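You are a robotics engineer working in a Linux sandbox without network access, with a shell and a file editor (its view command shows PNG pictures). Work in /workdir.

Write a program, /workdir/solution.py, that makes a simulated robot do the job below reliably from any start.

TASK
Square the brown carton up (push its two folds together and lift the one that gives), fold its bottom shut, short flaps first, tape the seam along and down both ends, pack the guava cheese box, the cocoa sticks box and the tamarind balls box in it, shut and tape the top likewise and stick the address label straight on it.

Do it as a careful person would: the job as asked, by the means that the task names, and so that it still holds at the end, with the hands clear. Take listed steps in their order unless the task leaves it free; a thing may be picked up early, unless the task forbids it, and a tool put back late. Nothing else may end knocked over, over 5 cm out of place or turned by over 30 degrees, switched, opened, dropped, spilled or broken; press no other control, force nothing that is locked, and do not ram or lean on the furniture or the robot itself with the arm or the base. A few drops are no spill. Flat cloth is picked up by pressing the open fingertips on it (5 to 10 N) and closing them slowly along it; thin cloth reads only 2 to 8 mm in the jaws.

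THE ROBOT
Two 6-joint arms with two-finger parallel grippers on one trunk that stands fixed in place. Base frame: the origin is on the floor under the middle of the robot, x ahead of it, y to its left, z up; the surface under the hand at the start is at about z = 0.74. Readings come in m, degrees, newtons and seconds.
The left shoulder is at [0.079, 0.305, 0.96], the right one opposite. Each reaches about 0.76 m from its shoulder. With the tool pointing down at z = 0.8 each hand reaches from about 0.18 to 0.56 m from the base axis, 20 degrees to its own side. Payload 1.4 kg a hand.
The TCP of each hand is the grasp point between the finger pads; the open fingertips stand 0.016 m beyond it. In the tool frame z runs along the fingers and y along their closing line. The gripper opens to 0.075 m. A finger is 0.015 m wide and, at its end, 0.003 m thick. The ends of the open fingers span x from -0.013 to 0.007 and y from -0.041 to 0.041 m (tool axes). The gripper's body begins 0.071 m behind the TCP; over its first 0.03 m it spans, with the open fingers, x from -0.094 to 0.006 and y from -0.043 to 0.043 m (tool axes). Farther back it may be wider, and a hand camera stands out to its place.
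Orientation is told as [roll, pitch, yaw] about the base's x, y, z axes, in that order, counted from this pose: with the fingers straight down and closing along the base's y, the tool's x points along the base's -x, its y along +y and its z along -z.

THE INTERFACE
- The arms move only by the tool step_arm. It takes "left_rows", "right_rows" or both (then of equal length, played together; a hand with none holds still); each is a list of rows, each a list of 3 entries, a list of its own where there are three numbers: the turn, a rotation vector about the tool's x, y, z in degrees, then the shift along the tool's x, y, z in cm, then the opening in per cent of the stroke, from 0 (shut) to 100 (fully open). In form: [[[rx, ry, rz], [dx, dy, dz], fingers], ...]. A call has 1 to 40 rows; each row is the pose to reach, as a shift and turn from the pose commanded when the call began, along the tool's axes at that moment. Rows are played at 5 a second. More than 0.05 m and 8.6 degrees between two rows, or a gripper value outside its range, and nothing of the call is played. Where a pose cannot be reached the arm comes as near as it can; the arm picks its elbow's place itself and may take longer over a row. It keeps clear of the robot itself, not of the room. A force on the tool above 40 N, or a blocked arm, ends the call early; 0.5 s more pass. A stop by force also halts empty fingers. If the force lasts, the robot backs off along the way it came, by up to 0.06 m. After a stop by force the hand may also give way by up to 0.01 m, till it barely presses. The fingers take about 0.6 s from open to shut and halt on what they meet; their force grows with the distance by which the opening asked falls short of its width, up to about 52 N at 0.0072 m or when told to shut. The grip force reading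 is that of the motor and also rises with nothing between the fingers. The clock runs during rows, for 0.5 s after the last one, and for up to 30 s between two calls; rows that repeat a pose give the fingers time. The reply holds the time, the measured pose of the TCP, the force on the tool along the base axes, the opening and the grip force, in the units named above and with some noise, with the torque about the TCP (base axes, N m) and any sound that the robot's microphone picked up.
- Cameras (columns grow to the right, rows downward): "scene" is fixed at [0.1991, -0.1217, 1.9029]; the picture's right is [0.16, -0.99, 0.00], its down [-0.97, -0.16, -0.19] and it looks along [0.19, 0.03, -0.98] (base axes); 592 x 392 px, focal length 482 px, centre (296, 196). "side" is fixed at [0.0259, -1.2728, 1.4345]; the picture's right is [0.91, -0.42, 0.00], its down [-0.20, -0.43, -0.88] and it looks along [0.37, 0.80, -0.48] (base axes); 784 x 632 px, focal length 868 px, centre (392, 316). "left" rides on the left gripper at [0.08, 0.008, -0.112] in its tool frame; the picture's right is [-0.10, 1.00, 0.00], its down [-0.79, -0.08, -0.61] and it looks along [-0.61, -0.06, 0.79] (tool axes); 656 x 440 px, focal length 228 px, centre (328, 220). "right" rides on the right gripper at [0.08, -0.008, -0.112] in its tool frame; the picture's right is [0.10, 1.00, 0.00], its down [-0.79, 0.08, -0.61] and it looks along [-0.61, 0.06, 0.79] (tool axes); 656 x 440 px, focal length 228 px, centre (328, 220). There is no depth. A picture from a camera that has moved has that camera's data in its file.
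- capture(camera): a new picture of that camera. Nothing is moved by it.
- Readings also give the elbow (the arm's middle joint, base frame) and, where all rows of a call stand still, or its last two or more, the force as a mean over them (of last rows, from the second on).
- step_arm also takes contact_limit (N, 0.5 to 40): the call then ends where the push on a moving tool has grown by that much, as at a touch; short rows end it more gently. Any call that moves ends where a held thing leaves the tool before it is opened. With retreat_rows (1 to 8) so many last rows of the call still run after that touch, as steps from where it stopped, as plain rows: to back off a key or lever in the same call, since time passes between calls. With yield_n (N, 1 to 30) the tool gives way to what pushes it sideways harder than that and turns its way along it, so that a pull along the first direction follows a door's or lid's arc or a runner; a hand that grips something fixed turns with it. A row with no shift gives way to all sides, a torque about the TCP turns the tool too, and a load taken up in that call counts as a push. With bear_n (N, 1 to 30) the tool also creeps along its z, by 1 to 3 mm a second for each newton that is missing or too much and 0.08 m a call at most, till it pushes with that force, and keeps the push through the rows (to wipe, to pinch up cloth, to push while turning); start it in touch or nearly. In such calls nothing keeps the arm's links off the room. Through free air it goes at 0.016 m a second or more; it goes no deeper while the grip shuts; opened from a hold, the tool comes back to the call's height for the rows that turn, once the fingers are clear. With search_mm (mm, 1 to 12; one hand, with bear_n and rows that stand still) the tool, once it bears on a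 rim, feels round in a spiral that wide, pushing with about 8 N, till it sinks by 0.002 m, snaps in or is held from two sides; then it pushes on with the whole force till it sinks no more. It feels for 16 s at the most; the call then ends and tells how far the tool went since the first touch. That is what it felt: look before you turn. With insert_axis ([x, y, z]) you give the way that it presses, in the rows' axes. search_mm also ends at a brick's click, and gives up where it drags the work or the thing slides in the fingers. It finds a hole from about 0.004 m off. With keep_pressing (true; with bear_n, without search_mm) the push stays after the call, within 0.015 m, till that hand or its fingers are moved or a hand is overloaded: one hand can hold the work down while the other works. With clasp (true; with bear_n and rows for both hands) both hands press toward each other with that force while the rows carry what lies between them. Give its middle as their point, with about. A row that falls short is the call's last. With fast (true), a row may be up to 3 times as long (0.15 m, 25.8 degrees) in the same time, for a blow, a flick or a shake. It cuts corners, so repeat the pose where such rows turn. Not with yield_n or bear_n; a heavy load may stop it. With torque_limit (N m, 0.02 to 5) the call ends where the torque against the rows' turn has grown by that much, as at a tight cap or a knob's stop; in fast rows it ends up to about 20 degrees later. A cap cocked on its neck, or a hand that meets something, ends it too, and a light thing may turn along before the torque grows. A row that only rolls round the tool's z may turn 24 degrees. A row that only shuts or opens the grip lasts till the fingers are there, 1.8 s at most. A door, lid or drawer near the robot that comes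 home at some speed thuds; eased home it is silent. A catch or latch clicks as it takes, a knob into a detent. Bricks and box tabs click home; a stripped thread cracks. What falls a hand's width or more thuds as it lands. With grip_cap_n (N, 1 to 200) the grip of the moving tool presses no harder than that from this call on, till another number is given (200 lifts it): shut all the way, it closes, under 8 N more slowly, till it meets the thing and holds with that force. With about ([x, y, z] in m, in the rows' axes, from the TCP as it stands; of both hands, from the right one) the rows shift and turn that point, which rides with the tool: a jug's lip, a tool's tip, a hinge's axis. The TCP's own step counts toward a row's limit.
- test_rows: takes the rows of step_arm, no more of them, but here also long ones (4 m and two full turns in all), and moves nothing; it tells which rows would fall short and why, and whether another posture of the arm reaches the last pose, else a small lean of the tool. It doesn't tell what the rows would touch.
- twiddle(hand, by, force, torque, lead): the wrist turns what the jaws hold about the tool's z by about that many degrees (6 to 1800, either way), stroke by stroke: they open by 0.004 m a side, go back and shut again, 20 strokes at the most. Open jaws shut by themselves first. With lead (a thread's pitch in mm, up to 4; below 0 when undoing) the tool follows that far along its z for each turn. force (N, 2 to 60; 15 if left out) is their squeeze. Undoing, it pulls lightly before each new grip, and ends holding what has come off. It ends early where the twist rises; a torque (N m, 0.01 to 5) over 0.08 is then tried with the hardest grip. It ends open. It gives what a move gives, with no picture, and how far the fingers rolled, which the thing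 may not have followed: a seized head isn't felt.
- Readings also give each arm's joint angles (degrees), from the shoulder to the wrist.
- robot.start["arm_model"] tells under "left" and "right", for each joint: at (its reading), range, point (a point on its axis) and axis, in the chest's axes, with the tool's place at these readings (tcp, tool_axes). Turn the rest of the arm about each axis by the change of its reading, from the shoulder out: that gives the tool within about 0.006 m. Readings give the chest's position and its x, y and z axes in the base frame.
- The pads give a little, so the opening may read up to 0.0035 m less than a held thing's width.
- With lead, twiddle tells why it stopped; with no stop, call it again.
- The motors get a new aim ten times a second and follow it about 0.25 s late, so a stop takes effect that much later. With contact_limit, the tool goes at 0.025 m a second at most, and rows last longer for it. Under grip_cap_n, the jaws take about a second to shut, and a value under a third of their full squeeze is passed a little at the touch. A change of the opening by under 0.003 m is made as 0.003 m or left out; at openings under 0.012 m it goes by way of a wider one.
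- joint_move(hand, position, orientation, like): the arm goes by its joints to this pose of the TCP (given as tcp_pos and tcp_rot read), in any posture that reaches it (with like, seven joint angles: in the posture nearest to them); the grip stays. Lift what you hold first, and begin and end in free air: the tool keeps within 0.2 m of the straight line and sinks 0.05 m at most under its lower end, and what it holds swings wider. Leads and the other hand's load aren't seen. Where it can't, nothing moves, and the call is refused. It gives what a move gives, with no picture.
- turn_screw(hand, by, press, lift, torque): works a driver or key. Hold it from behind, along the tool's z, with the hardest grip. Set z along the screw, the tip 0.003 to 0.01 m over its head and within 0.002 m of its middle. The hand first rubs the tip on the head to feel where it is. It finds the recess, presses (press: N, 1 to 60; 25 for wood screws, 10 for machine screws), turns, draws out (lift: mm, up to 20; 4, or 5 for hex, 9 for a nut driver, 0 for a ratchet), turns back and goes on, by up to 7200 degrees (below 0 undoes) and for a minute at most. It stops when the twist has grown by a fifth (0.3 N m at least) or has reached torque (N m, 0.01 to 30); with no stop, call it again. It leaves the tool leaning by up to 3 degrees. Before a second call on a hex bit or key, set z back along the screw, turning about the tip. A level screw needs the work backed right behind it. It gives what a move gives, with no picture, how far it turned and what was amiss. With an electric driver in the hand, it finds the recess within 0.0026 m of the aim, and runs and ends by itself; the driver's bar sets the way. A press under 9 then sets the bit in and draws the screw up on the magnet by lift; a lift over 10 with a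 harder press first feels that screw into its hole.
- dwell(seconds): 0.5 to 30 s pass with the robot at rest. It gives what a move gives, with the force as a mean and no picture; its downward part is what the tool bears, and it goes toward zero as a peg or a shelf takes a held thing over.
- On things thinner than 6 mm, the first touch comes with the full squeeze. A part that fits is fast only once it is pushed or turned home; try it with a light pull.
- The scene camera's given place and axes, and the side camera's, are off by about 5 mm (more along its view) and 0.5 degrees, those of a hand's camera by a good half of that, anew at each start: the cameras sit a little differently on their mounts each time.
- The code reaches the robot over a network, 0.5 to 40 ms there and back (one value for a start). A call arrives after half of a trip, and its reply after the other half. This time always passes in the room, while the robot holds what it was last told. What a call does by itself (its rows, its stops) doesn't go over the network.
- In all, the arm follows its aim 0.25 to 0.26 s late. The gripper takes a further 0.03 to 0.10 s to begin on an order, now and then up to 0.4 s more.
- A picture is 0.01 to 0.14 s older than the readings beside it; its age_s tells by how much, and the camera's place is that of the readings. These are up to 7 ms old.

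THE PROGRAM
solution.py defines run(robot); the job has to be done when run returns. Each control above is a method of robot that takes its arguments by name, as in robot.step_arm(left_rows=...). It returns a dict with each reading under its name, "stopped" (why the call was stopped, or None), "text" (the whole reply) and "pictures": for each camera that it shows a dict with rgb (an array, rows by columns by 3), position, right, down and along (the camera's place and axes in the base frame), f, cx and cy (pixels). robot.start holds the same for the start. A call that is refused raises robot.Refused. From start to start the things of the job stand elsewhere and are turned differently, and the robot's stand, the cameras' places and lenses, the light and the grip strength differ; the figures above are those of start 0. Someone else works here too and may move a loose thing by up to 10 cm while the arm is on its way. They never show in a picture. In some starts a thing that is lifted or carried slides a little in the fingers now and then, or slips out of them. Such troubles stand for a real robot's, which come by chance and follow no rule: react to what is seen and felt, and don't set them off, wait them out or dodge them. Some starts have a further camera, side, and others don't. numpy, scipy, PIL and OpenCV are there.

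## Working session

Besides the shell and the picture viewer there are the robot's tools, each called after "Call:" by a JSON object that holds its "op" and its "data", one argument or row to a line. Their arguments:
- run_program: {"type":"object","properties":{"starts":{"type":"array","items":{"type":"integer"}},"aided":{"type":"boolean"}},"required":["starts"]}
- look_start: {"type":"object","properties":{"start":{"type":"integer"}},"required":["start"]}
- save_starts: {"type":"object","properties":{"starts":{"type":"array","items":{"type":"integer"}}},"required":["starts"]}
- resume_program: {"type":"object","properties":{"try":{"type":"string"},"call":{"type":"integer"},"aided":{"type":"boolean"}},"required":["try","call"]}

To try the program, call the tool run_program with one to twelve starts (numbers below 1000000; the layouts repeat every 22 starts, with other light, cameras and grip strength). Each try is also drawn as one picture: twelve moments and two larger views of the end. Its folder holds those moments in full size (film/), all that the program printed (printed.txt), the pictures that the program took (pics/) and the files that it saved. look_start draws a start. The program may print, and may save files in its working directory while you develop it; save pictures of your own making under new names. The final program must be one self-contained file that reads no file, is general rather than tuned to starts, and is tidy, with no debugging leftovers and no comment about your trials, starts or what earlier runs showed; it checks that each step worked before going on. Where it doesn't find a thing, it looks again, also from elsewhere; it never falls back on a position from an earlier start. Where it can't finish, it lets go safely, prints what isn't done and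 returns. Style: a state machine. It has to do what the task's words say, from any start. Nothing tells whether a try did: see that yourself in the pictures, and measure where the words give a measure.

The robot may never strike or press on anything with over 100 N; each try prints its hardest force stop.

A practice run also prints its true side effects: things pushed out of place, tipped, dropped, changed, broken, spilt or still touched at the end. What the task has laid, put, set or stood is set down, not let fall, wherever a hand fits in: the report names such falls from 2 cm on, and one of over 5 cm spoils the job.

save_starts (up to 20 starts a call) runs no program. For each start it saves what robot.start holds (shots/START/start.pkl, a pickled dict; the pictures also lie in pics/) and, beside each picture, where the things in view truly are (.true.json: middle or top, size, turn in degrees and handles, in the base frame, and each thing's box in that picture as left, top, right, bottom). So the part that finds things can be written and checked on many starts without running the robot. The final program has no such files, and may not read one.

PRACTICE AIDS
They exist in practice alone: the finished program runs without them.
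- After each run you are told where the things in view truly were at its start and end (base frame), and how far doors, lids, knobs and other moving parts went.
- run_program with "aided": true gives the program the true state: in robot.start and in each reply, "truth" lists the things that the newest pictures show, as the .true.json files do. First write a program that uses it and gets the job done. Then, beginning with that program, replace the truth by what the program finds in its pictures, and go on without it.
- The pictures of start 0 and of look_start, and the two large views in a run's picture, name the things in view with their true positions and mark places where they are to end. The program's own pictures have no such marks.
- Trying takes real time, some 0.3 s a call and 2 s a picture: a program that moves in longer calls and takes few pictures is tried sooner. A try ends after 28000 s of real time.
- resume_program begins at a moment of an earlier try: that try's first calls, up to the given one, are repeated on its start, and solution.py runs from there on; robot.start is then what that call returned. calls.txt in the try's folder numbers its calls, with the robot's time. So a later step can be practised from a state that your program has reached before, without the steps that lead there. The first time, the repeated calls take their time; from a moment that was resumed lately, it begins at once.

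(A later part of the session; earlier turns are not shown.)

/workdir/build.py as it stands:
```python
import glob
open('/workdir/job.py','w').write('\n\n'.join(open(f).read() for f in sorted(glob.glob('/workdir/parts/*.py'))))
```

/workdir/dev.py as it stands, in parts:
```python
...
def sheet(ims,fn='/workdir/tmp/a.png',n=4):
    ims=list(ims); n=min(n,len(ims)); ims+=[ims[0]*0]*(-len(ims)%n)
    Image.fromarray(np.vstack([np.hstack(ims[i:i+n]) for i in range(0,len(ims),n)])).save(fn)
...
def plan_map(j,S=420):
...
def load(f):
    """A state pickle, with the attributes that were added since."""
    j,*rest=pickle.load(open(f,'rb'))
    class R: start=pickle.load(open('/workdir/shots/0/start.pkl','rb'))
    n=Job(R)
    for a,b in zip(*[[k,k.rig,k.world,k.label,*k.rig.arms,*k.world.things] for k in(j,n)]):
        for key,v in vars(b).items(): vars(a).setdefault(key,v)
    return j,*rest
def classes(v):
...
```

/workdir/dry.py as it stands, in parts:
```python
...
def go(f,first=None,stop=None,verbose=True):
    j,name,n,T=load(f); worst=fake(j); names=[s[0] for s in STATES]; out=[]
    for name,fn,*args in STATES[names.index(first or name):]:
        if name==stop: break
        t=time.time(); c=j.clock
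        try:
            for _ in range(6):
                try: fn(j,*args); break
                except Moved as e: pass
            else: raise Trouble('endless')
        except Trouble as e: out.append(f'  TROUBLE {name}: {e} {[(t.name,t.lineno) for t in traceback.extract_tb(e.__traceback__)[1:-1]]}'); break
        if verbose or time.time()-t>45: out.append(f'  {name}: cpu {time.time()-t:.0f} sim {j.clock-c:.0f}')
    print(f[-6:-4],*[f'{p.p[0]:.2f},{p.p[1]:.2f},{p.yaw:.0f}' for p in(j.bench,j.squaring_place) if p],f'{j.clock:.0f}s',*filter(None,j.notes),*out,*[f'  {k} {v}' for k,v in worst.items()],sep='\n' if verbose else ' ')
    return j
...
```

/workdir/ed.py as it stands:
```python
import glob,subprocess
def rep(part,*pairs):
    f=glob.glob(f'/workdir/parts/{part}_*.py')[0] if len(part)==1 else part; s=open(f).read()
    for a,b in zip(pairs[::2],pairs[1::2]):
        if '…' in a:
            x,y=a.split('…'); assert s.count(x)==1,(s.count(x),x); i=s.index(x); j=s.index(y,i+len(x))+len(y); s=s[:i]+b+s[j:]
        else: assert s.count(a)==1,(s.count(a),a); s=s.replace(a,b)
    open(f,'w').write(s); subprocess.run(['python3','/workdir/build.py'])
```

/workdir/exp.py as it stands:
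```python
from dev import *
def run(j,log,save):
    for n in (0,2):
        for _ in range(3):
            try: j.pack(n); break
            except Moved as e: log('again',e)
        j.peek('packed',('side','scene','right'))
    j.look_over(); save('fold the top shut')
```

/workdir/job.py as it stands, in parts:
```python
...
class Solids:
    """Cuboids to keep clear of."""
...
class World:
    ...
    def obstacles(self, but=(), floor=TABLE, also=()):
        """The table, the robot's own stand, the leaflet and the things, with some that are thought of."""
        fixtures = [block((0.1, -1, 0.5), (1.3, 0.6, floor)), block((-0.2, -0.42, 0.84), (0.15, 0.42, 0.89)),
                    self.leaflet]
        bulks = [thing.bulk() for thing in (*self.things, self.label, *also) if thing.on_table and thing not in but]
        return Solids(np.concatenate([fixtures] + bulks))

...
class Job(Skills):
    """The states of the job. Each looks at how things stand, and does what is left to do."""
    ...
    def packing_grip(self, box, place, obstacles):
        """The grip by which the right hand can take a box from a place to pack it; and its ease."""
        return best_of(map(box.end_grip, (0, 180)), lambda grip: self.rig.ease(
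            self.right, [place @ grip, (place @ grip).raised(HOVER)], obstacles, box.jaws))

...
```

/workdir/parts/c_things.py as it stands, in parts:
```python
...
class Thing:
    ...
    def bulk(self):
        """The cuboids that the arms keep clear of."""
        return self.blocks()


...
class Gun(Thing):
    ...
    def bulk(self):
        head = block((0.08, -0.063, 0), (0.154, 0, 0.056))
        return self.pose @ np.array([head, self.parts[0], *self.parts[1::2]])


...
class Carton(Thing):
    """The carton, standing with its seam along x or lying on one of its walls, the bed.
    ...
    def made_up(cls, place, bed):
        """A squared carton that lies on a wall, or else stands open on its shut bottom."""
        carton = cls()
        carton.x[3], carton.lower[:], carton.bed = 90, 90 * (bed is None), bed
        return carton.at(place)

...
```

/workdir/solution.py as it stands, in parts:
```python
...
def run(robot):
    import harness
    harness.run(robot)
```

```bash
cd /workdir; cat > tmp/e.py <<'EOF'
from ed import rep
rep('./dev.py','    return j,*rest','    j.gun.home=j.gun.home or j.gun.pose\n    return j,*rest')
rep('./dry.py',"except Trouble as e: out","except Exception as e: out","        t=time.time(); c=j.clock\n","""        if os.environ.get('SKIP') and 3<=names.index(name)<names.index('pack the first box'): s=Carton.made_up(j.bench,None); j.carton.x,j.carton.bed=s.x,None; continue
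        t=time.time(); c=j.clock
""")
EOF
python3 tmp/e.py; cat > tmp/k9.py <<'EOF'
import dry
from dev import *
os.environ['SKIP']='1'; cb=Job.carry_box; ims=[]
def c(s,box,g,o):
    g=list(g); a=box.x.copy(); cb(s,box,g,o); print(box.name[:5],a.round(2),'->',box.x.round(2),len(g),len(o),g[0].p if g else '',s.packing_grip(box,box.pose,s.world.obstacles([box]))[1])
Job.carry_box=c
j=dry.go(f'syn/{sys.argv[1]}.pkl','lay out the work','fold the top shut',False); sheet([plan_map(j)])
EOF
python3 tmp/k9.py 05 & python3 tmp/k9.py 08; wait
```

```text
tamar [ 0.46  0.12 89.  ] -> [ 0.37  0.08 90.  ] 300 1146 [0.37 0.08 0.74] 0
tamar [ 0.37  0.08 90.  ] -> [ 0.37  0.08 90.  ] 300 1146 [0.37 0.08 0.74] 0
tamar [ 0.37  0.08 90.  ] -> [ 0.37  0.08 90.  ] 300 1146 [0.37 0.08 0.74] 0
tamar [ 0.37  0.08 90.  ] -> [ 0.37  0.08 90.  ] 300 1146 [0.37 0.08 0.74] 0
tamar [ 0.37  0.08 90.  ] -> [ 0.37  0.08 90.  ] 300 1146 [0.37 0.08 0.74] 0
tamar [ 0.37  0.08 90.  ] -> [ 0.37  0.08 90.  ] 300 1146 [0.37 0.08 0.74] 0
08 0.43,-0.11,-90 0.43,-0.11,-93 97s slide_gun 6cm,35 b b b b b b   TROUBLE pack the first box: endless []
tamar [  0.39   0.04 136.  ] -> [  0.29   0.14 -90.  ] 80 1044 [0.29 0.14 0.74] 29.38243418852675
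cocoa [  0.56   0.01 168.  ] -> [  0.23   0.02 -90.  ] 26 646 [0.23 0.02 0.74] 21.00000000000003
guava [  0.4    0.15 -50.  ] -> [  0.33   0.08 -90.  ] 300 3942 [0.33 0.08 0.74] 0.40000000000022307
guava [  0.33   0.08 -90.  ] -> [  0.33   0.08 -90.  ] 300 3942 [0.33 0.08 0.74] 0.40000000000022307
guava [  0.33   0.08 -90.  ] -> [  0.33   0.08 -90.  ] 300 3942 [0.33 0.08 0.74] 0.40000000000022307
guava [  0.33   0.08 -90.  ] -> [  0.33   0.08 -90.  ] 300 3942 [0.33 0.08 0.74] 0.40000000000022307
guava [  0.33   0.08 -90.  ] -> [  0.33   0.08 -90.  ] 300 3942 [0.33 0.08 0.74] 0.40000000000022307
guava [  0.33   0.08 -90.  ] -> [  0.33   0.08 -90.  ] 300 3942 [0.33 0.08 0.74] 0.40000000000022307
05 0.43,-0.11,-90 0.43,-0.13,-97 170s b b b b b b b b   TROUBLE pack the third box: endless []
```

```bash
cd /workdir; cat > tmp/e.py <<'EOF'
from ed import rep
rep('e','''        bulks = [thing.bulk() for thing in (*self.things, self.label, *also) if thing.on_table and thing not in but]
        return Solids(np.concatenate([fixtures] + bulks))''','''        things = [thing for thing in self.things + [self.label] if thing.on_table and thing not in but]
        return Solids(np.concatenate([fixtures] + [thing.bulk() for thing in (*things, *also)]))''')
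rep('g','also=[carton.at(carton.pose)]','also=[carton]')
EOF
python3 tmp/e.py; time SKIP=1 W=330 ./D 'fold the top shut'
```

```text
00 0.41,-0.13,-90 0.39,-0.19,-105 179s b b b b b   lay out the work: cpu 92 sim 0
01 0.43,-0.11,-90 0.43,-0.11,-93 166s b b slide_gun 6cm,0 b
02 0.43,-0.11,-90 0.43,-0.11,-93 150s b b b
03 0.43,-0.11,-90 0.43,-0.11,-93 193s b b slide_gun 6cm,35 b b
04 0.43,-0.11,-90 0.41,-0.13,-97 165s b slide_gun 4cm,20 b b
05 0.43,-0.11,-90 0.43,-0.13,-97 139s b b b
06 0.43,-0.11,-90 0.41,-0.13,-97 187s b b b b
07 0.43,-0.11,-90 0.41,-0.17,-101 120s b b
08 0.43,-0.11,-90 0.43,-0.11,-93 179s slide_gun 6cm,35 b b b
09 0.43,-0.11,-90 0.43,-0.11,-93 158s b b slide_gun 14cm,20 b
10 0.43,-0.11,-90 0.43,-0.11,-93 159s b slide_gun 12cm,10 b b
11 0.39,-0.13,-90 0.38,-0.20,-109 203s b b b slide_gun 6cm,15 b b   lay out the work: cpu 65 sim 0
12 0.43,-0.11,-90 0.43,-0.11,-93 153s b b b slide_gun 6cm,35
13 0.43,-0.11,-90 0.43,-0.11,-93 199s b b slide_gun 4cm,5 b b
14 0.43,-0.18,-90 0.36,-0.23,-109 138s b b slide_gun 2cm,0
15 0.43,-0.11,-90 0.42,-0.15,-97 186s b b b b b
16 0.43,-0.11,-90 0.41,-0.13,-97 150s b b b
17 0.43,-0.11,-90 0.43,-0.11,-93 164s slide_gun 3cm,15 b b b
18 0.40,-0.11,-90 0.35,-0.19,-109 163s b b b b   lay out the work: cpu 161 sim 0
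19 0.43,-0.11,-90 0.43,-0.15,-97 180s b b b b
20 0.43,-0.11,-90 0.43,-0.13,-97 172s b b b b
21 0.43,-0.11,-90 0.41,-0.14,-97 197s b b slide_gun 3cm,5 b b
real	6m3.003s
user	10m10.585s
sys	0m0.995s
```

```bash
cd /workdir; echo '{}' > cfg.json; cat > G <<'EOF'
#!/bin/bash
# logs of the last run(s); S = start, N lines, W width, X exclude, I include
r=$(ls runs | tail -1 | cut -d_ -f1); for d in runs/${1:-$r}_start${S:-*}; do echo "== $d"; sed -E "s/ +/ /g; s/\[ /[/g; s/ \]/]/g; s/([0-9])\.([] ])/\1\2/g; s/0\.([0-9])/.\1/g; s/nan/_/g; s/botLFRB/b/; s/(mid|yaw) //g; s/ wall / w/" $d/log.txt | cut -c1-${W:-200} | grep -vE "${X:-zzzz}" | grep -E "${I:-.}" | tail -${N:-60}; done
EOF
sed -i 's#s/0\\.(\[0-9\])/.\\1/g#s/\\b0\\.([0-9])/.\\1/g#' G; cat G | tail -1 | cut -c90-260
```

```text
"; sed -E "s/ +/ /g; s/\[ /[/g; s/ \]/]/g; s/([0-9])\.([] ])/\1\2/g; s/\b0\.([0-9])/.\1/g; s/nan/_/g; s/botLFRB/b/; s/(mid|yaw) //g; s/ wall / w/" $d/log.txt | cut -c1-${W
```

Call:
{"op": "run_program", "data": {
  "starts": [1,3,4,5],
  "aided": true
}}

```text
start 1: the program ran to its end; ended at 120 s after 51 calls; force stops 0; side effects: none; picture: runs/095_start1/film.png
truly, at the start (base frame, m): brown carton middle [0.296, -0.156, 0.742], turned -109.0 degrees; guava cheese box middle [0.278, 0.185, 0.756], turned 98.0 degrees; brown carton inside top [0.254, -0.142, 0.813], turned -109.0 degrees; cocoa sticks box middle [0.362, 0.065, 0.758], turned 5.0 degrees; tamarind balls box middle [0.2, 0.041, 0.759], turned -131.0 degrees; address label middle [0.421, 0.176, 0.815], turned -94.0 degrees; brown carton left wall middle [0.307, -0.123, 0.748], turned to 2.0 degrees (shut 90.0, open 0.0); brown carton left top flap middle [0.386, -0.149, 0.748], turned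 to 0.0 degrees (shut 90.0, open 0.0); brown carton left bottom flap middle [0.229, -0.096, 0.748], turned to 0.0 degrees (shut 90.0, open 0.0); brown carton front top flap middle [0.378, -0.183, 0.742], turned to 0.0 degrees (shut 90.0, open 0.0); brown carton front bottom flap middle [0.214, -0.128, 0.742], turned to 0.0 degrees (shut 90.0, open 0.0); brown carton back wall middle [0.252, -0.289, 0.751], turned to 178.0 degrees (shut 90.0, open 0.0); brown carton back top flap middle [0.334, -0.316, 0.751], turned to 0.0 degrees (shut 90.0, open 0.0); brown carton back bottom flap middle [0.17, -0.261, 0.751], turned to 0.0 degrees (shut 90.0, open 0.0); brown carton right wall middle [0.241, -0.322, 0.744], turned to 2.0 degrees (shut 90.0, open 0.0); brown carton right top flap middle [0.319, -0.348, 0.744], turned to -0.0 degrees (shut 90.0, open 0.0)
truly, at the end (base frame, m): guava cheese box middle [0.278, 0.185, 0.756], turned 98.0 degrees; brown carton inside top [0.254, -0.142, 0.813], turned -109.0 degrees; cocoa sticks box middle [0.362, 0.065, 0.758], turned 5.0 degrees; tamarind balls box middle [0.2, 0.041, 0.759], turned -131.0 degrees; address label middle [0.421, 0.176, 0.815], turned -94.0 degrees; red tape gun middle [0.376, -0.514, 0.769], turned 27.0 degrees
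truly, parts that move: brown carton left wall turns from 90 (shut) to 0 (open) degrees: 2 at the start, 2 to 2 on the way, 2 at the end; brown carton left top flap turns from 90 (shut) to 0 (open) degrees: 0 at the start, 0 to 0 on the way, 0 at the end; brown carton left bottom flap turns from 90 (shut) to 0 (open) degrees: 0 at the start, 0 to 0 on the way, 0 at the end; brown carton front top flap turns from 90 (shut) to 0 (open) degrees: 0 at the start, 0 to 0 on the way, 0 at the end; brown carton front bottom flap turns from 90 (shut) to 0 (open) degrees: 0 at the start, 0 to 0 on the way, 0 at the end; brown carton back wall turns from 90 (shut) to 0 (open) degrees: 178 at the start, 178 to 178 on the way, 178 at the end; brown carton back top flap turns from 90 (shut) to 0 (open) degrees: 0 at the start, 0 to 0 on the way, 0 at the end; brown carton back bottom flap turns from 90 (shut) to 0 (open) degrees: 0 at the start, 0 to 0 on the way, 0 at the end

start 3: the program ran to its end; ended at 1036 s after 610 calls; force stops 0; side effects: parcel back top is still touched; parcel front top is still touched; parcel gun is still touched; picture: runs/095_start3/film.png
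truly, at the start (base frame, m): brown carton middle [0.505, -0.149, 0.742], turned -78.0 degrees; guava cheese box middle [0.475, 0.258, 0.756], turned -82.0 degrees; brown carton inside top [0.461, -0.158, 0.813], turned -78.0 degrees; cocoa sticks box middle [0.666, 0.059, 0.758], turned -1.0 degrees; tamarind balls box middle [0.498, 0.073, 0.759], turned -19.0 degrees; address label middle [0.684, 0.173, 0.815], turned -79.0 degrees; brown carton left bottom flap middle [0.417, -0.132, 0.748], turned to 0.0 degrees (shut 90.0, open 0.0); brown carton front bottom flap middle [0.421, -0.167, 0.742], turned to 0.0 degrees (shut 90.0, open 0.0); brown carton left wall middle [0.498, -0.114, 0.748], turned to 2.0 degrees (shut 90.0, open 0.0); brown carton back bottom flap middle [0.451, -0.304, 0.751], turned to 0.0 degrees (shut 90.0, open 0.0); brown carton left top flap middle [0.578, -0.097, 0.748], turned to 0.0 degrees (shut 90.0, open 0.0); brown carton right bottom flap middle [0.462, -0.337, 0.744], turned to -0.0 degrees (shut 90.0, open 0.0); brown carton back wall middle [0.535, -0.285, 0.751], turned to 178.0 degrees (shut 90.0, open 0.0); brown carton front top flap middle [0.589, -0.13, 0.742], turned to 0.0 degrees (shut 90.0, open 0.0); brown carton back top flap middle [0.619, -0.267, 0.751], turned to 0.0 degrees (shut 90.0, open 0.0); brown carton right top flap middle [0.623, -0.302, 0.744], turned to -0.0 degrees (shut 90.0, open 0.0)
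truly, at the end (base frame, m): brown carton middle [0.356, -0.104, 0.792], turned 90.0 degrees; address label middle [0.684, 0.173, 0.815], turned -79.0 degrees; brown carton right top flap middle [0.427, -0.033, 0.839], turned to 90.0 degrees (shut 90.0, open 0.0); red tape gun middle [0.426, -0.306, 0.964], turned 91.0 degrees; brown carton right wall middle [0.427, 0.003, 0.792], turned to 89.9 degrees (shut 90.0, open 0.0); brown carton back top flap middle [0.464, -0.103, 0.843], turned to 90.3 degrees (shut 90.0, open 0.0); brown carton front top flap middle [0.391, -0.104, 0.843], turned to 90.3 degrees (shut 90.0, open 0.0); brown carton back wall middle [0.499, -0.103, 0.792], turned to 90.1 degrees (shut 90.0, open 0.0); brown carton left top flap middle [0.428, -0.175, 0.839], turned to 90.0 degrees (shut 90.0, open 0.0); brown carton left wall middle [0.428, -0.211, 0.792], turned to 89.9 degrees (shut 90.0, open 0.0); label feeder middle [0.721, 0.18, 0.777], turned -79.0 degrees
truly, parts that move: brown carton left bottom flap turns from 90 (shut) to 0 (open) degrees: 0 at the start, 0 to 92.9 on the way, 89.7 at the end; brown carton front bottom flap turns from 90 (shut) to 0 (open) degrees: 0 at the start, 0 to 90.4 on the way, 90 at the end; brown carton left wall turns from 90 (shut) to 0 (open) degrees: 2 at the start, 2 to 135 on the way, 89.9 at the end; brown carton back bottom flap turns from 90 (shut) to 0 (open) degrees: 0 at the start, -4.6 to 90.3 on the way, 90 at the end; brown carton left top flap turns from 90 (shut) to 0 (open) degrees: 0 at the start, 0 to 92.7 on the way, 90 at the end; brown carton right bottom flap turns from 90 (shut) to 0 (open) degrees: -0 at the start, -0 to 98.7 on the way, 89.7 at the end; brown carton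 back wall turns from 90 (shut) to 0 (open) degrees: 178 at the start, 45 to 178 on the way, 90.1 at the end; brown carton front top flap turns from 90 (shut) to 0 (open) degrees: 0 at the start, -2 to 90.3 on the way, 90.3 at the end

start 4: the program ran to its end; ended at 956 s after 557 calls; force stops 0; side effects: parcel back top is still touched; parcel front top is still touched; parcel gun is still touched; picture: runs/095_start4/film.png
truly, at the start (base frame, m): guava cheese box middle [0.325, 0.209, 0.756], turned 9.0 degrees; brown carton inside top [0.521, -0.103, 0.813], turned -154.0 degrees; cocoa sticks box middle [0.484, 0.239, 0.758], turned 3.0 degrees; tamarind balls box middle [0.29, 0.111, 0.759], turned 108.0 degrees; address label middle [0.493, 0.14, 0.815], turned -90.0 degrees; brown carton back bottom flap middle [0.377, -0.128, 0.751], turned to 0.0 degrees (shut 90.0, open 0.0); brown carton right bottom flap middle [0.347, -0.147, 0.744], turned to -0.0 degrees (shut 90.0, open 0.0); brown carton back wall middle [0.415, -0.205, 0.751], turned to 178.0 degrees (shut 90.0, open 0.0); brown carton right wall middle [0.384, -0.221, 0.744], turned to 2.0 degrees (shut 90.0, open 0.0); brown carton front bottom flap middle [0.503, -0.066, 0.742], turned to 0.0 degrees (shut 90.0, open 0.0); brown carton right top flap middle [0.42, -0.294, 0.744], turned to -0.0 degrees (shut 90.0, open 0.0); brown carton back top flap middle [0.454, -0.282, 0.751], turned to 0.0 degrees (shut 90.0, open 0.0); brown carton left bottom flap middle [0.536, -0.054, 0.748], turned to 0.0 degrees (shut 90.0, open 0.0); brown carton left wall middle [0.572, -0.128, 0.748], turned to 2.0 degrees (shut 90.0, open 0.0); brown carton front top flap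 middle [0.579, -0.22, 0.742], turned to 0.0 degrees (shut 90.0, open 0.0); brown carton left top flap middle [0.609, -0.201, 0.748], turned to 0.0 degrees (shut 90.0, open 0.0)
truly, at the end (base frame, m): brown carton middle [0.354, -0.11, 0.792], turned 92.0 degrees; address label middle [0.493, 0.14, 0.815], turned -90.0 degrees; brown carton right top flap middle [0.423, -0.036, 0.839], turned to 90.0 degrees (shut 90.0, open 0.0); red tape gun middle [0.437, -0.308, 0.963], turned 97.0 degrees; brown carton right wall middle [0.421, 0.0, 0.792], turned to 89.8 degrees (shut 90.0, open 0.0); brown carton back top flap middle [0.462, -0.106, 0.843], turned to 90.3 degrees (shut 90.0, open 0.0); brown carton front top flap middle [0.39, -0.109, 0.843], turned to 90.3 degrees (shut 90.0, open 0.0); brown carton back wall middle [0.498, -0.104, 0.792], turned to 90.2 degrees (shut 90.0, open 0.0); brown carton back bottom flap middle [0.462, -0.106, 0.742], turned to 90.0 degrees (shut 90.0, open 0.0); brown carton front bottom flap middle [0.39, -0.109, 0.742], turned to 90.0 degrees (shut 90.0, open 0.0); brown carton left top flap middle [0.429, -0.178, 0.839], turned to 90.0 degrees (shut 90.0, open 0.0); brown carton left wall middle [0.43, -0.214, 0.792], turned to 89.8 degrees (shut 90.0, open 0.0); label feeder middle [0.531, 0.14, 0.777], turned -90.0 degrees; leaflet middle [0.799, -0.23, 0.873], turned -90.0 degrees
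truly, parts that move: brown carton back bottom flap turns from 90 (shut) to 0 (open) degrees: 0 at the start, -4.3 to 90.3 on the way, 90 at the end; brown carton right bottom flap turns from 90 (shut) to 0 (open) degrees: -0 at the start, -0 to 97.8 on the way, 89.7 at the end; brown carton back wall turns from 90 (shut) to 0 (open) degrees: 178 at the start, 45 to 178 on the way, 90.2 at the end; brown carton right wall turns from 90 (shut) to 0 (open) degrees: 2 at the start, 2 to 135 on the way, 89.8 at the end; brown carton front bottom flap turns from 90 (shut) to 0 (open) degrees: 0 at the start, 0 to 90.4 on the way, 90 at the end; brown carton right top flap turns from 90 (shut) to 0 (open) degrees: -0 at the start, -0 to 91.2 on the way, 90 at the end; brown carton back top flap turns from 90 (shut) to 0 (open) degrees: 0 at the start, -1.9 to 90.3 on the way, 90.3 at the end; brown carton left bottom flap turns from 90 (shut) to 0 (open) degrees: 0 at the start, 0 to 95.3 on the way, 89.7 at the end

start 5: the program ran to its end; ended at 114 s after 51 calls; force stops 0; side effects: none; picture: runs/095_start5/film.png
truly, at the start (base frame, m): brown carton middle [0.435, -0.235, 0.742], turned -100.0 degrees; guava cheese box middle [0.403, 0.15, 0.756], turned -50.0 degrees; brown carton inside top [0.391, -0.227, 0.813], turned -100.0 degrees; cocoa sticks box middle [0.559, 0.014, 0.758], turned 168.0 degrees; tamarind balls box middle [0.393, 0.037, 0.759], turned 136.0 degrees; address label middle [0.562, 0.139, 0.815], turned -94.0 degrees; brown carton left bottom flap middle [0.361, -0.185, 0.748], turned to 0.0 degrees (shut 90.0, open 0.0); brown carton front bottom flap middle [0.35, -0.219, 0.742], turned to 0.0 degrees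 (shut 90.0, open 0.0); brown carton left wall middle [0.442, -0.2, 0.748], turned to 2.0 degrees (shut 90.0, open 0.0); brown carton back bottom flap middle [0.325, -0.357, 0.751], turned to 0.0 degrees (shut 90.0, open 0.0); brown carton left top flap middle [0.523, -0.215, 0.748], turned to 0.0 degrees (shut 90.0, open 0.0); brown carton back wall middle [0.41, -0.372, 0.751], turned to 178.0 degrees (shut 90.0, open 0.0); brown carton front top flap middle [0.52, -0.25, 0.742], turned to 0.0 degrees (shut 90.0, open 0.0); brown carton right bottom flap middle [0.322, -0.392, 0.744], turned to -0.0 degrees (shut 90.0, open 0.0); brown carton right wall middle [0.404, -0.407, 0.744], turned to 2.0 degrees (shut 90.0, open 0.0); brown carton back top flap middle [0.495, -0.388, 0.751], turned to 0.0 degrees (shut 90.0, open 0.0)
truly, at the end (base frame, m): guava cheese box middle [0.403, 0.15, 0.756], turned -50.0 degrees; brown carton inside top [0.391, -0.227, 0.813], turned -100.0 degrees; cocoa sticks box middle [0.559, 0.014, 0.758], turned 168.0 degrees; tamarind balls box middle [0.393, 0.037, 0.759], turned 136.0 degrees; address label middle [0.562, 0.139, 0.815], turned -94.0 degrees; red tape gun middle [0.547, -0.568, 0.769], turned -4.0 degrees
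truly, parts that move: brown carton left bottom flap turns from 90 (shut) to 0 (open) degrees: 0 at the start, 0 to 0 on the way, 0 at the end; brown carton front bottom flap turns from 90 (shut) to 0 (open) degrees: 0 at the start, 0 to 0 on the way, 0 at the end; brown carton left wall turns from 90 (shut) to 0 (open) degrees: 2 at the start, 2 to 2 on the way, 2 at the end; brown carton back bottom flap turns from 90 (shut) to 0 (open) degrees: 0 at the start, 0 to 0 on the way, 0 at the end; brown carton left top flap turns from 90 (shut) to 0 (open) degrees: 0 at the start, 0 to 0 on the way, 0 at the end; brown carton back wall turns from 90 (shut) to 0 (open) degrees: 178 at the start, 178 to 178 on the way, 178 at the end; brown carton front top flap turns from 90 (shut) to 0 (open) degrees: 0 at the start, 0 to 0 on the way, 0 at the end; brown carton right bottom flap turns from 90 (shut) to 0 (open) degrees: -0 at the start, -0 to -0 on the way, -0 at the end
```

```bash
cd /workdir; N=9 ./G
```

```text
== runs/095_start1
[0] t=0 survey the table
 [47] label LOST .27 [.469 .17] -3.8 | 
 [47] guava LOST .11 [.285 .184] -81.9 | [.278 .185 98]
 TROUBLE: the label feeder is not to be seen ['survey:1554']
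 [51] peek trouble None None w_ b _ _ _ _ top _ _ _ _ l err [-11 -5 13] F [0 1 -0] r err [-12 -1 -14] F [-1 0 -0]
[51] t=90 end, real 217 cpu 80
== runs/095_start3
[578] t=993 tape the top
 [582] tape .83 [.492 -.581] 34.5 | [.493 -.584 34]
 [592] brown .90 [.427 -.103] -89.6 | [.428 -.104 .792] 90.0 w89.9 b _ 90 90 _ top 86 48 86 46
 [598] heard: rip, snap, rip
 [600] heard: snap, rip
 [606] roll [-0 0 0] 5 of 3 open .0219
 TROUBLE: the tape did not take ['tape:1956', 'roll:55', 'roll:1482']
 [610] peek trouble [.427 -.103 .792] 90.0 w89.9 b _ 90 _ _ top 90 90 90 90 l err [0 1 -6] F [-0 -1 22] r err [-1 -0 -4] F [0 -0 -7]
[610] t=1036 end, real 1234 cpu 92
== runs/095_start4
 shape .97 [.431 -.108] -88 93 87 46 88 44 90 90 90 89
[525] t=913 tape the top
 [529] tape .78 [.477 -.579] 30.2 | [.472 -.583 30]
 [539] brown .93 [.43 -.103] -87.3 | [.426 -.107 .792] 92.0 w89.8 b _ _ 90 _ top 87 48 86 43
 [547] heard: snap, rip
 [553] roll [-0 0 0] 4 of 3 open .0219
 TROUBLE: the tape did not take ['tape:1956', 'roll:55', 'roll:1482']
 [557] peek trouble [.426 -.107 .792] 92.0 w89.8 b 90 90 _ 90 top 90 90 90 90 l err [-1 1 -4] F [0 -0 22] r err [0 -0 -3] F [1 0 -4]
[557] t=956 end, real 1231 cpu 134
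== runs/095_start5
[0] t=0 survey the table
 [47] tamar LOST .32 [.387 .039] -44.6 | [.393 .037 136]
 TROUBLE: the tamarind balls box is not to be seen ['survey:1554']
 [51] peek trouble None None w_ b _ _ _ _ top _ _ _ _ l err [0 -3 15] F [-1 -1 -0] r err [-1 -6 -5] F [3 -2 3]
[51] t=83 end, real 201 cpu 73
```

```bash
cd /workdir; S=3 N=200 W=130 ./G | head -100; ./M 095_3:p 095_4:p
```

```text
== runs/095_start3
[0] t=0 survey the table
 tape(0,2,.9) addr(-2,3,-.3) brow(0,2,.5) guav(-2,2,-.3) coco(-1,3,.4) tama(-2,2,.7)
[47] t=86 lay out the work
[47] t=86 make room
 [52] tamar .82 [.497 .076] -18.1 | [.498 .073 -19]
 [65] tamar .80 [.372 .12] .7 | [.373 .119 0]
 [69] cocoa .92 [.664 .063] -.6 | [.666 .059 -1]
 [82] cocoa .92 [.349 .239] -89.8 | [.349 .237 -90]
 [86] tape .54 [.509 -.486] 5.5 | [.51 -.489 4]
 [96] tape .55 [.493 -.581] 36.1 | [.493 -.585 34]
 again: the tape gun has been slid aside
[96] t=174 make room
[96] t=174 slide the flat carton into reach
 [102] brown .96 [.521 -.216] -77.4 | [.52 -.217 .746] -78.0 w2.0 b 0 0 -0 0 top 0 0 -0 0
 [110] brown .96 [.425 -.181] -70.1 | [.425 -.182 .746] -70.0 w2.0 b 0 0 -0 0 top 0 0 -0 0
 [114] brown .95 [.424 -.181] -69.9 | [.425 -.182 .746] -70.0 w2.0 b _ _ -0 0 top 0 0 -0 0
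 [120] brown .96 [.401 -.177] -96.6 | [.402 -.176 .746] -97.0 w2.0 b _ 0 -0 0 top 0 0 -0 0
 [124] brown .97 [.403 -.176] -96.5 | [.402 -.177 .746] -97.0 w2.0 b 0 0 -0 0 top 0 0 -0 0
 [132] brown .97 [.422 -.176] -97.6 | [.421 -.178 .746] -98.0 w2.0 b 0 0 -0 0 top 0 0 -0 0
[132] t=221 square the carton up
 [139] brown .94 [.422 -.177] -97.4 | [.421 -.178 .746] -98.0 w2.0 b 0 0 -0 0 top 0 0 -0 0
 [160] brown .97 [.422 -.171] -97.7 | [.423 -.173 .746] -98.0 w2.0 b 0 0 -0 0 top 0 0 -0 0
 shape .98 [.423 -.171] -98 2 2 2 3 -0 1 1 2 1
 [167] brown .93 [.424 -.171] -97.8 | [.423 -.173 .746] -98.0 w2.0 b 0 0 -0 0 top 0 0 -0 0
 [188] brown .98 [.426 -.163] -97.5 | [.425 -.164 .746] -98.0 w2.0 b 0 0 -0 0 top 0 0 -0 0
 shape .98 [.425 -.162] -98 2 2 2 4 -1 1 1 2 1
 [195] brown .92 [.425 -.162] -97.9 | [.425 -.164 .746] -98.0 w2.0 b 0 0 -0 0 top 0 0 -0 0
 [219] brown .80 [.435 -.103] -97.6 | [.436 -.106 .813] -98.0 w83.7 b 0 0 -0 0 top 0 _ -0 0
 shape .96 [.434 -.104] -97 84 4 2 4 1 -1 1 -1 0
 [226] brown .83 [.434 -.103] -98.1 | [.436 -.106 .813] -98.0 w83.7 b 0 0 -0 _ top 0 0 -0 0
 [247] brown .91 [.435 -.097] -97.6 | [.436 -.099 .813] -98.0 w89.6 b 1 0 -0 0 top 0 _ -0 0
 shape .93 [.435 -.097] -97 90 5 2 1 2 -1 0 -1 0
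[247] t=408 stand it on its top
 [252] brown .81 [.436 -.096] -97.6 | [.436 -.099 .814] -98.0 w89.6 b 1 0 -0 0 top 0 0 _ 0
 [266] brown .86 [.427 -.114] -89.8 | [.429 -.115 .861] -90.0 w88.7 b 1 0 -0 1 top 0 1 -0 _
 shape .85 [.427 -.114] -89 89 1 1 0 2 1 1 -0 -0
[266] t=444 fold the bottom shut
 [273] brown .90 [.428 -.112] -89.9 | [.429 -.115 .861] -90.0 w88.7 b 1 0 -0 1 top 0 1 -0 _
 [284] brown .78 [.429 -.11] -89.6 | [.429 -.113 .862] -89.0 w88.6 b 93 0 93 1 top 0 1 _ 0
 [306] brown .83 [.437 -.11] -87.2 | [.438 -.113 .861] -87.0 w89.4 b 87 50 87 46 top 0 2 -0 _
 shape .84 [.437 -.111] -88 90 88 47 88 45 1 2 -1 1
[306] t=516 tape the bottom
 [310] tape .83 [.492 -.583] 34.6 | [.493 -.585 34]
 [320] brown .86 [.436 -.111] -87.2 | [.438 -.113 .861] -87.0 w89.4 b 87 50 87 46 top 0 _ -0 _
 [334] roll [-0 1 0] 3 of 3 open .0219
 [350] roll [-0 1 -2] 6 of 6 open .0219
 [370] roll [-0 1 -2] 6 of 6 open .0219
 [382] roll [-0 1 -2] 3 of 3 open .0219
 [387] heard: snap
[387] t=637 put the tape gun down
 [395] tape .83 [.492 -.581] 34.5 | [.493 -.584 34]
[395] t=649 lay the carton on its end
 [399] brown .75 [.437 -.111] -87.7 | [.44 -.113 .862] -88.0 w89.9 b 90 90 90 90 top 0 -1 -0 2
 [425] brown .82 [.4 -.12] 153.0 | [.4 -.123 .849] 153.0 w89.9 b 90 90 90 90 top _ -1 9 1
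 shape .85 [.399 -.121] 153 90 -2 1 -0 -2 90 88 90 91
[425] t=719 stand it on its bottom
 [430] brown .96 [.4 -.122] 153.2 | [.4 -.123 .849] 153.0 w89.9 b _ 90 90 90 top 1 -1 9 1
 [444] brown .74 [.428 -.108] -89.9 | [.429 -.11 .792] 90.0 w89.9 b 90 90 90 _ top 1 -1 9 1
 shape .91 [.428 -.108] -90 90 3 -1 1 3 90 91 90 87
[444] t=756 pack the first box
 [449] tamar .85 [.372 .12] .2 | [.373 .119 0]
 [457] brown .87 [.428 -.106] -89.8 | [.429 -.11 .792] 90.0 w89.9 b 90 90 _ 90 top 1 -1 9 1
[462] t=790 pack the second box
 [468] cocoa .90 [.35 .239] -90.0 | [.349 .237 -90]
 [481] cocoa .91 [.37 .101] 60.8 | [.37 .1 60]
 again: the cocoa sticks box has been brought within reach
[481] t=820 pack the second box
 [487] cocoa .84 [.37 .1] 60.3 | [.37 .1 60]
 [495] brown .88 [.428 -.106] -90.6 | [.429 -.11 .792] 90.0 w89.9 b _ 90 90 90 top 1 -1 9 1
[500] t=854 pack the third box
 [506] guava .90 [.475 .261] -81.9 | [.475 .258 -82]
 [519] guava .90 [.37 .101] 60.0 | [.371 .1 60]
 again: the guava cheese box has been brought within reach
[519] t=885 pack the third box
 [525] guava .85 [.37 .101] 60.5 | [.371 .1 60]
 [533] brown .86 [.427 -.102] -90.8 | [.428 -.106 .792] 89.0 w89.9 b 90 90 90 _ top 1 -1 9 1
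[538] t=919 fold the top shut
 [545] brown .76 [.428 -.105] -90.3 | [.428 -.106 .792] 89.0 w89.9 b 90 90 90 _ top 1 -1 9 1
 [556] brown .78 [.429 -.101] -90.1 | [.428 -.104 .792] 90.0 w_ b 90 90 90 90 top 88 -1 89 1
 [578] brown .85 [.427 -.103] -89.9 | [.428 -.104 .792] 90.0 w89.9 b 90 90 90 _ top 86 48 86 46
 shape .91 [.427 -.103] -90 91 88 45 88 46 90 90 90 86
[578] t=993 tape the top
 [582] tape .83 [.492 -.581] 34.5 | [.493 -.584 34]
 [592] brown .90 [.427 -.103] -89.6 | [.428 -.104 .792] 90.0 w89.9 b _ 90 90 _ top 86 48 86 46
 [598] heard: rip, snap, rip
 [600] heard: snap, rip
 [606] roll [-0 0 0] 5 of 3 open .0219
 TROUBLE: the tape did not take ['tape:1956', 'roll:55', 'roll:1482']
 [610] peek trouble [.427 -.103 .792] 90.0 w89.9 b _ 90 _ _ top 90 90 90 90 l err [0 1 -6] F [-0 -1 22] r err [-1 -0 -4] F [0 -0 -
[610] t=1036 end, real 1234 cpu 92
```

View /workdir/tmp/a.png

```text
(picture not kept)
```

```bash
cd /workdir && ls && wc -l parts/*.py job.py harness.py dev.py dry.py && cat cfg.json && cat solution.py
```

```text
D
G
L
M
R
__pycache__
body.py
build.py
cfg.json
crop.py
dev.py
dry.py
ed.py
exp.py
feas.py
harness.py
job.py
kin.py
lay
layout.py
map.py
mklay.py
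mont.py
parts
pics
rig.py
runs
shots
solution.py
start0
syn
tmp
vis.py
   170 parts/a_geometry.py
   147 parts/b_arm.py
   227 parts/c_things.py
   251 parts/d_vision.py
   121 parts/e_world.py
   205 parts/f_rig.py
   370 parts/g_skills.py
   630 parts/h_job.py
  2135 job.py
    99 harness.py
    60 dev.py
    63 dry.py
  4478 total
{}
import sys
sys.path.insert(0,'/workdir')
def run(robot):
    import harness
    harness.run(robot)
```

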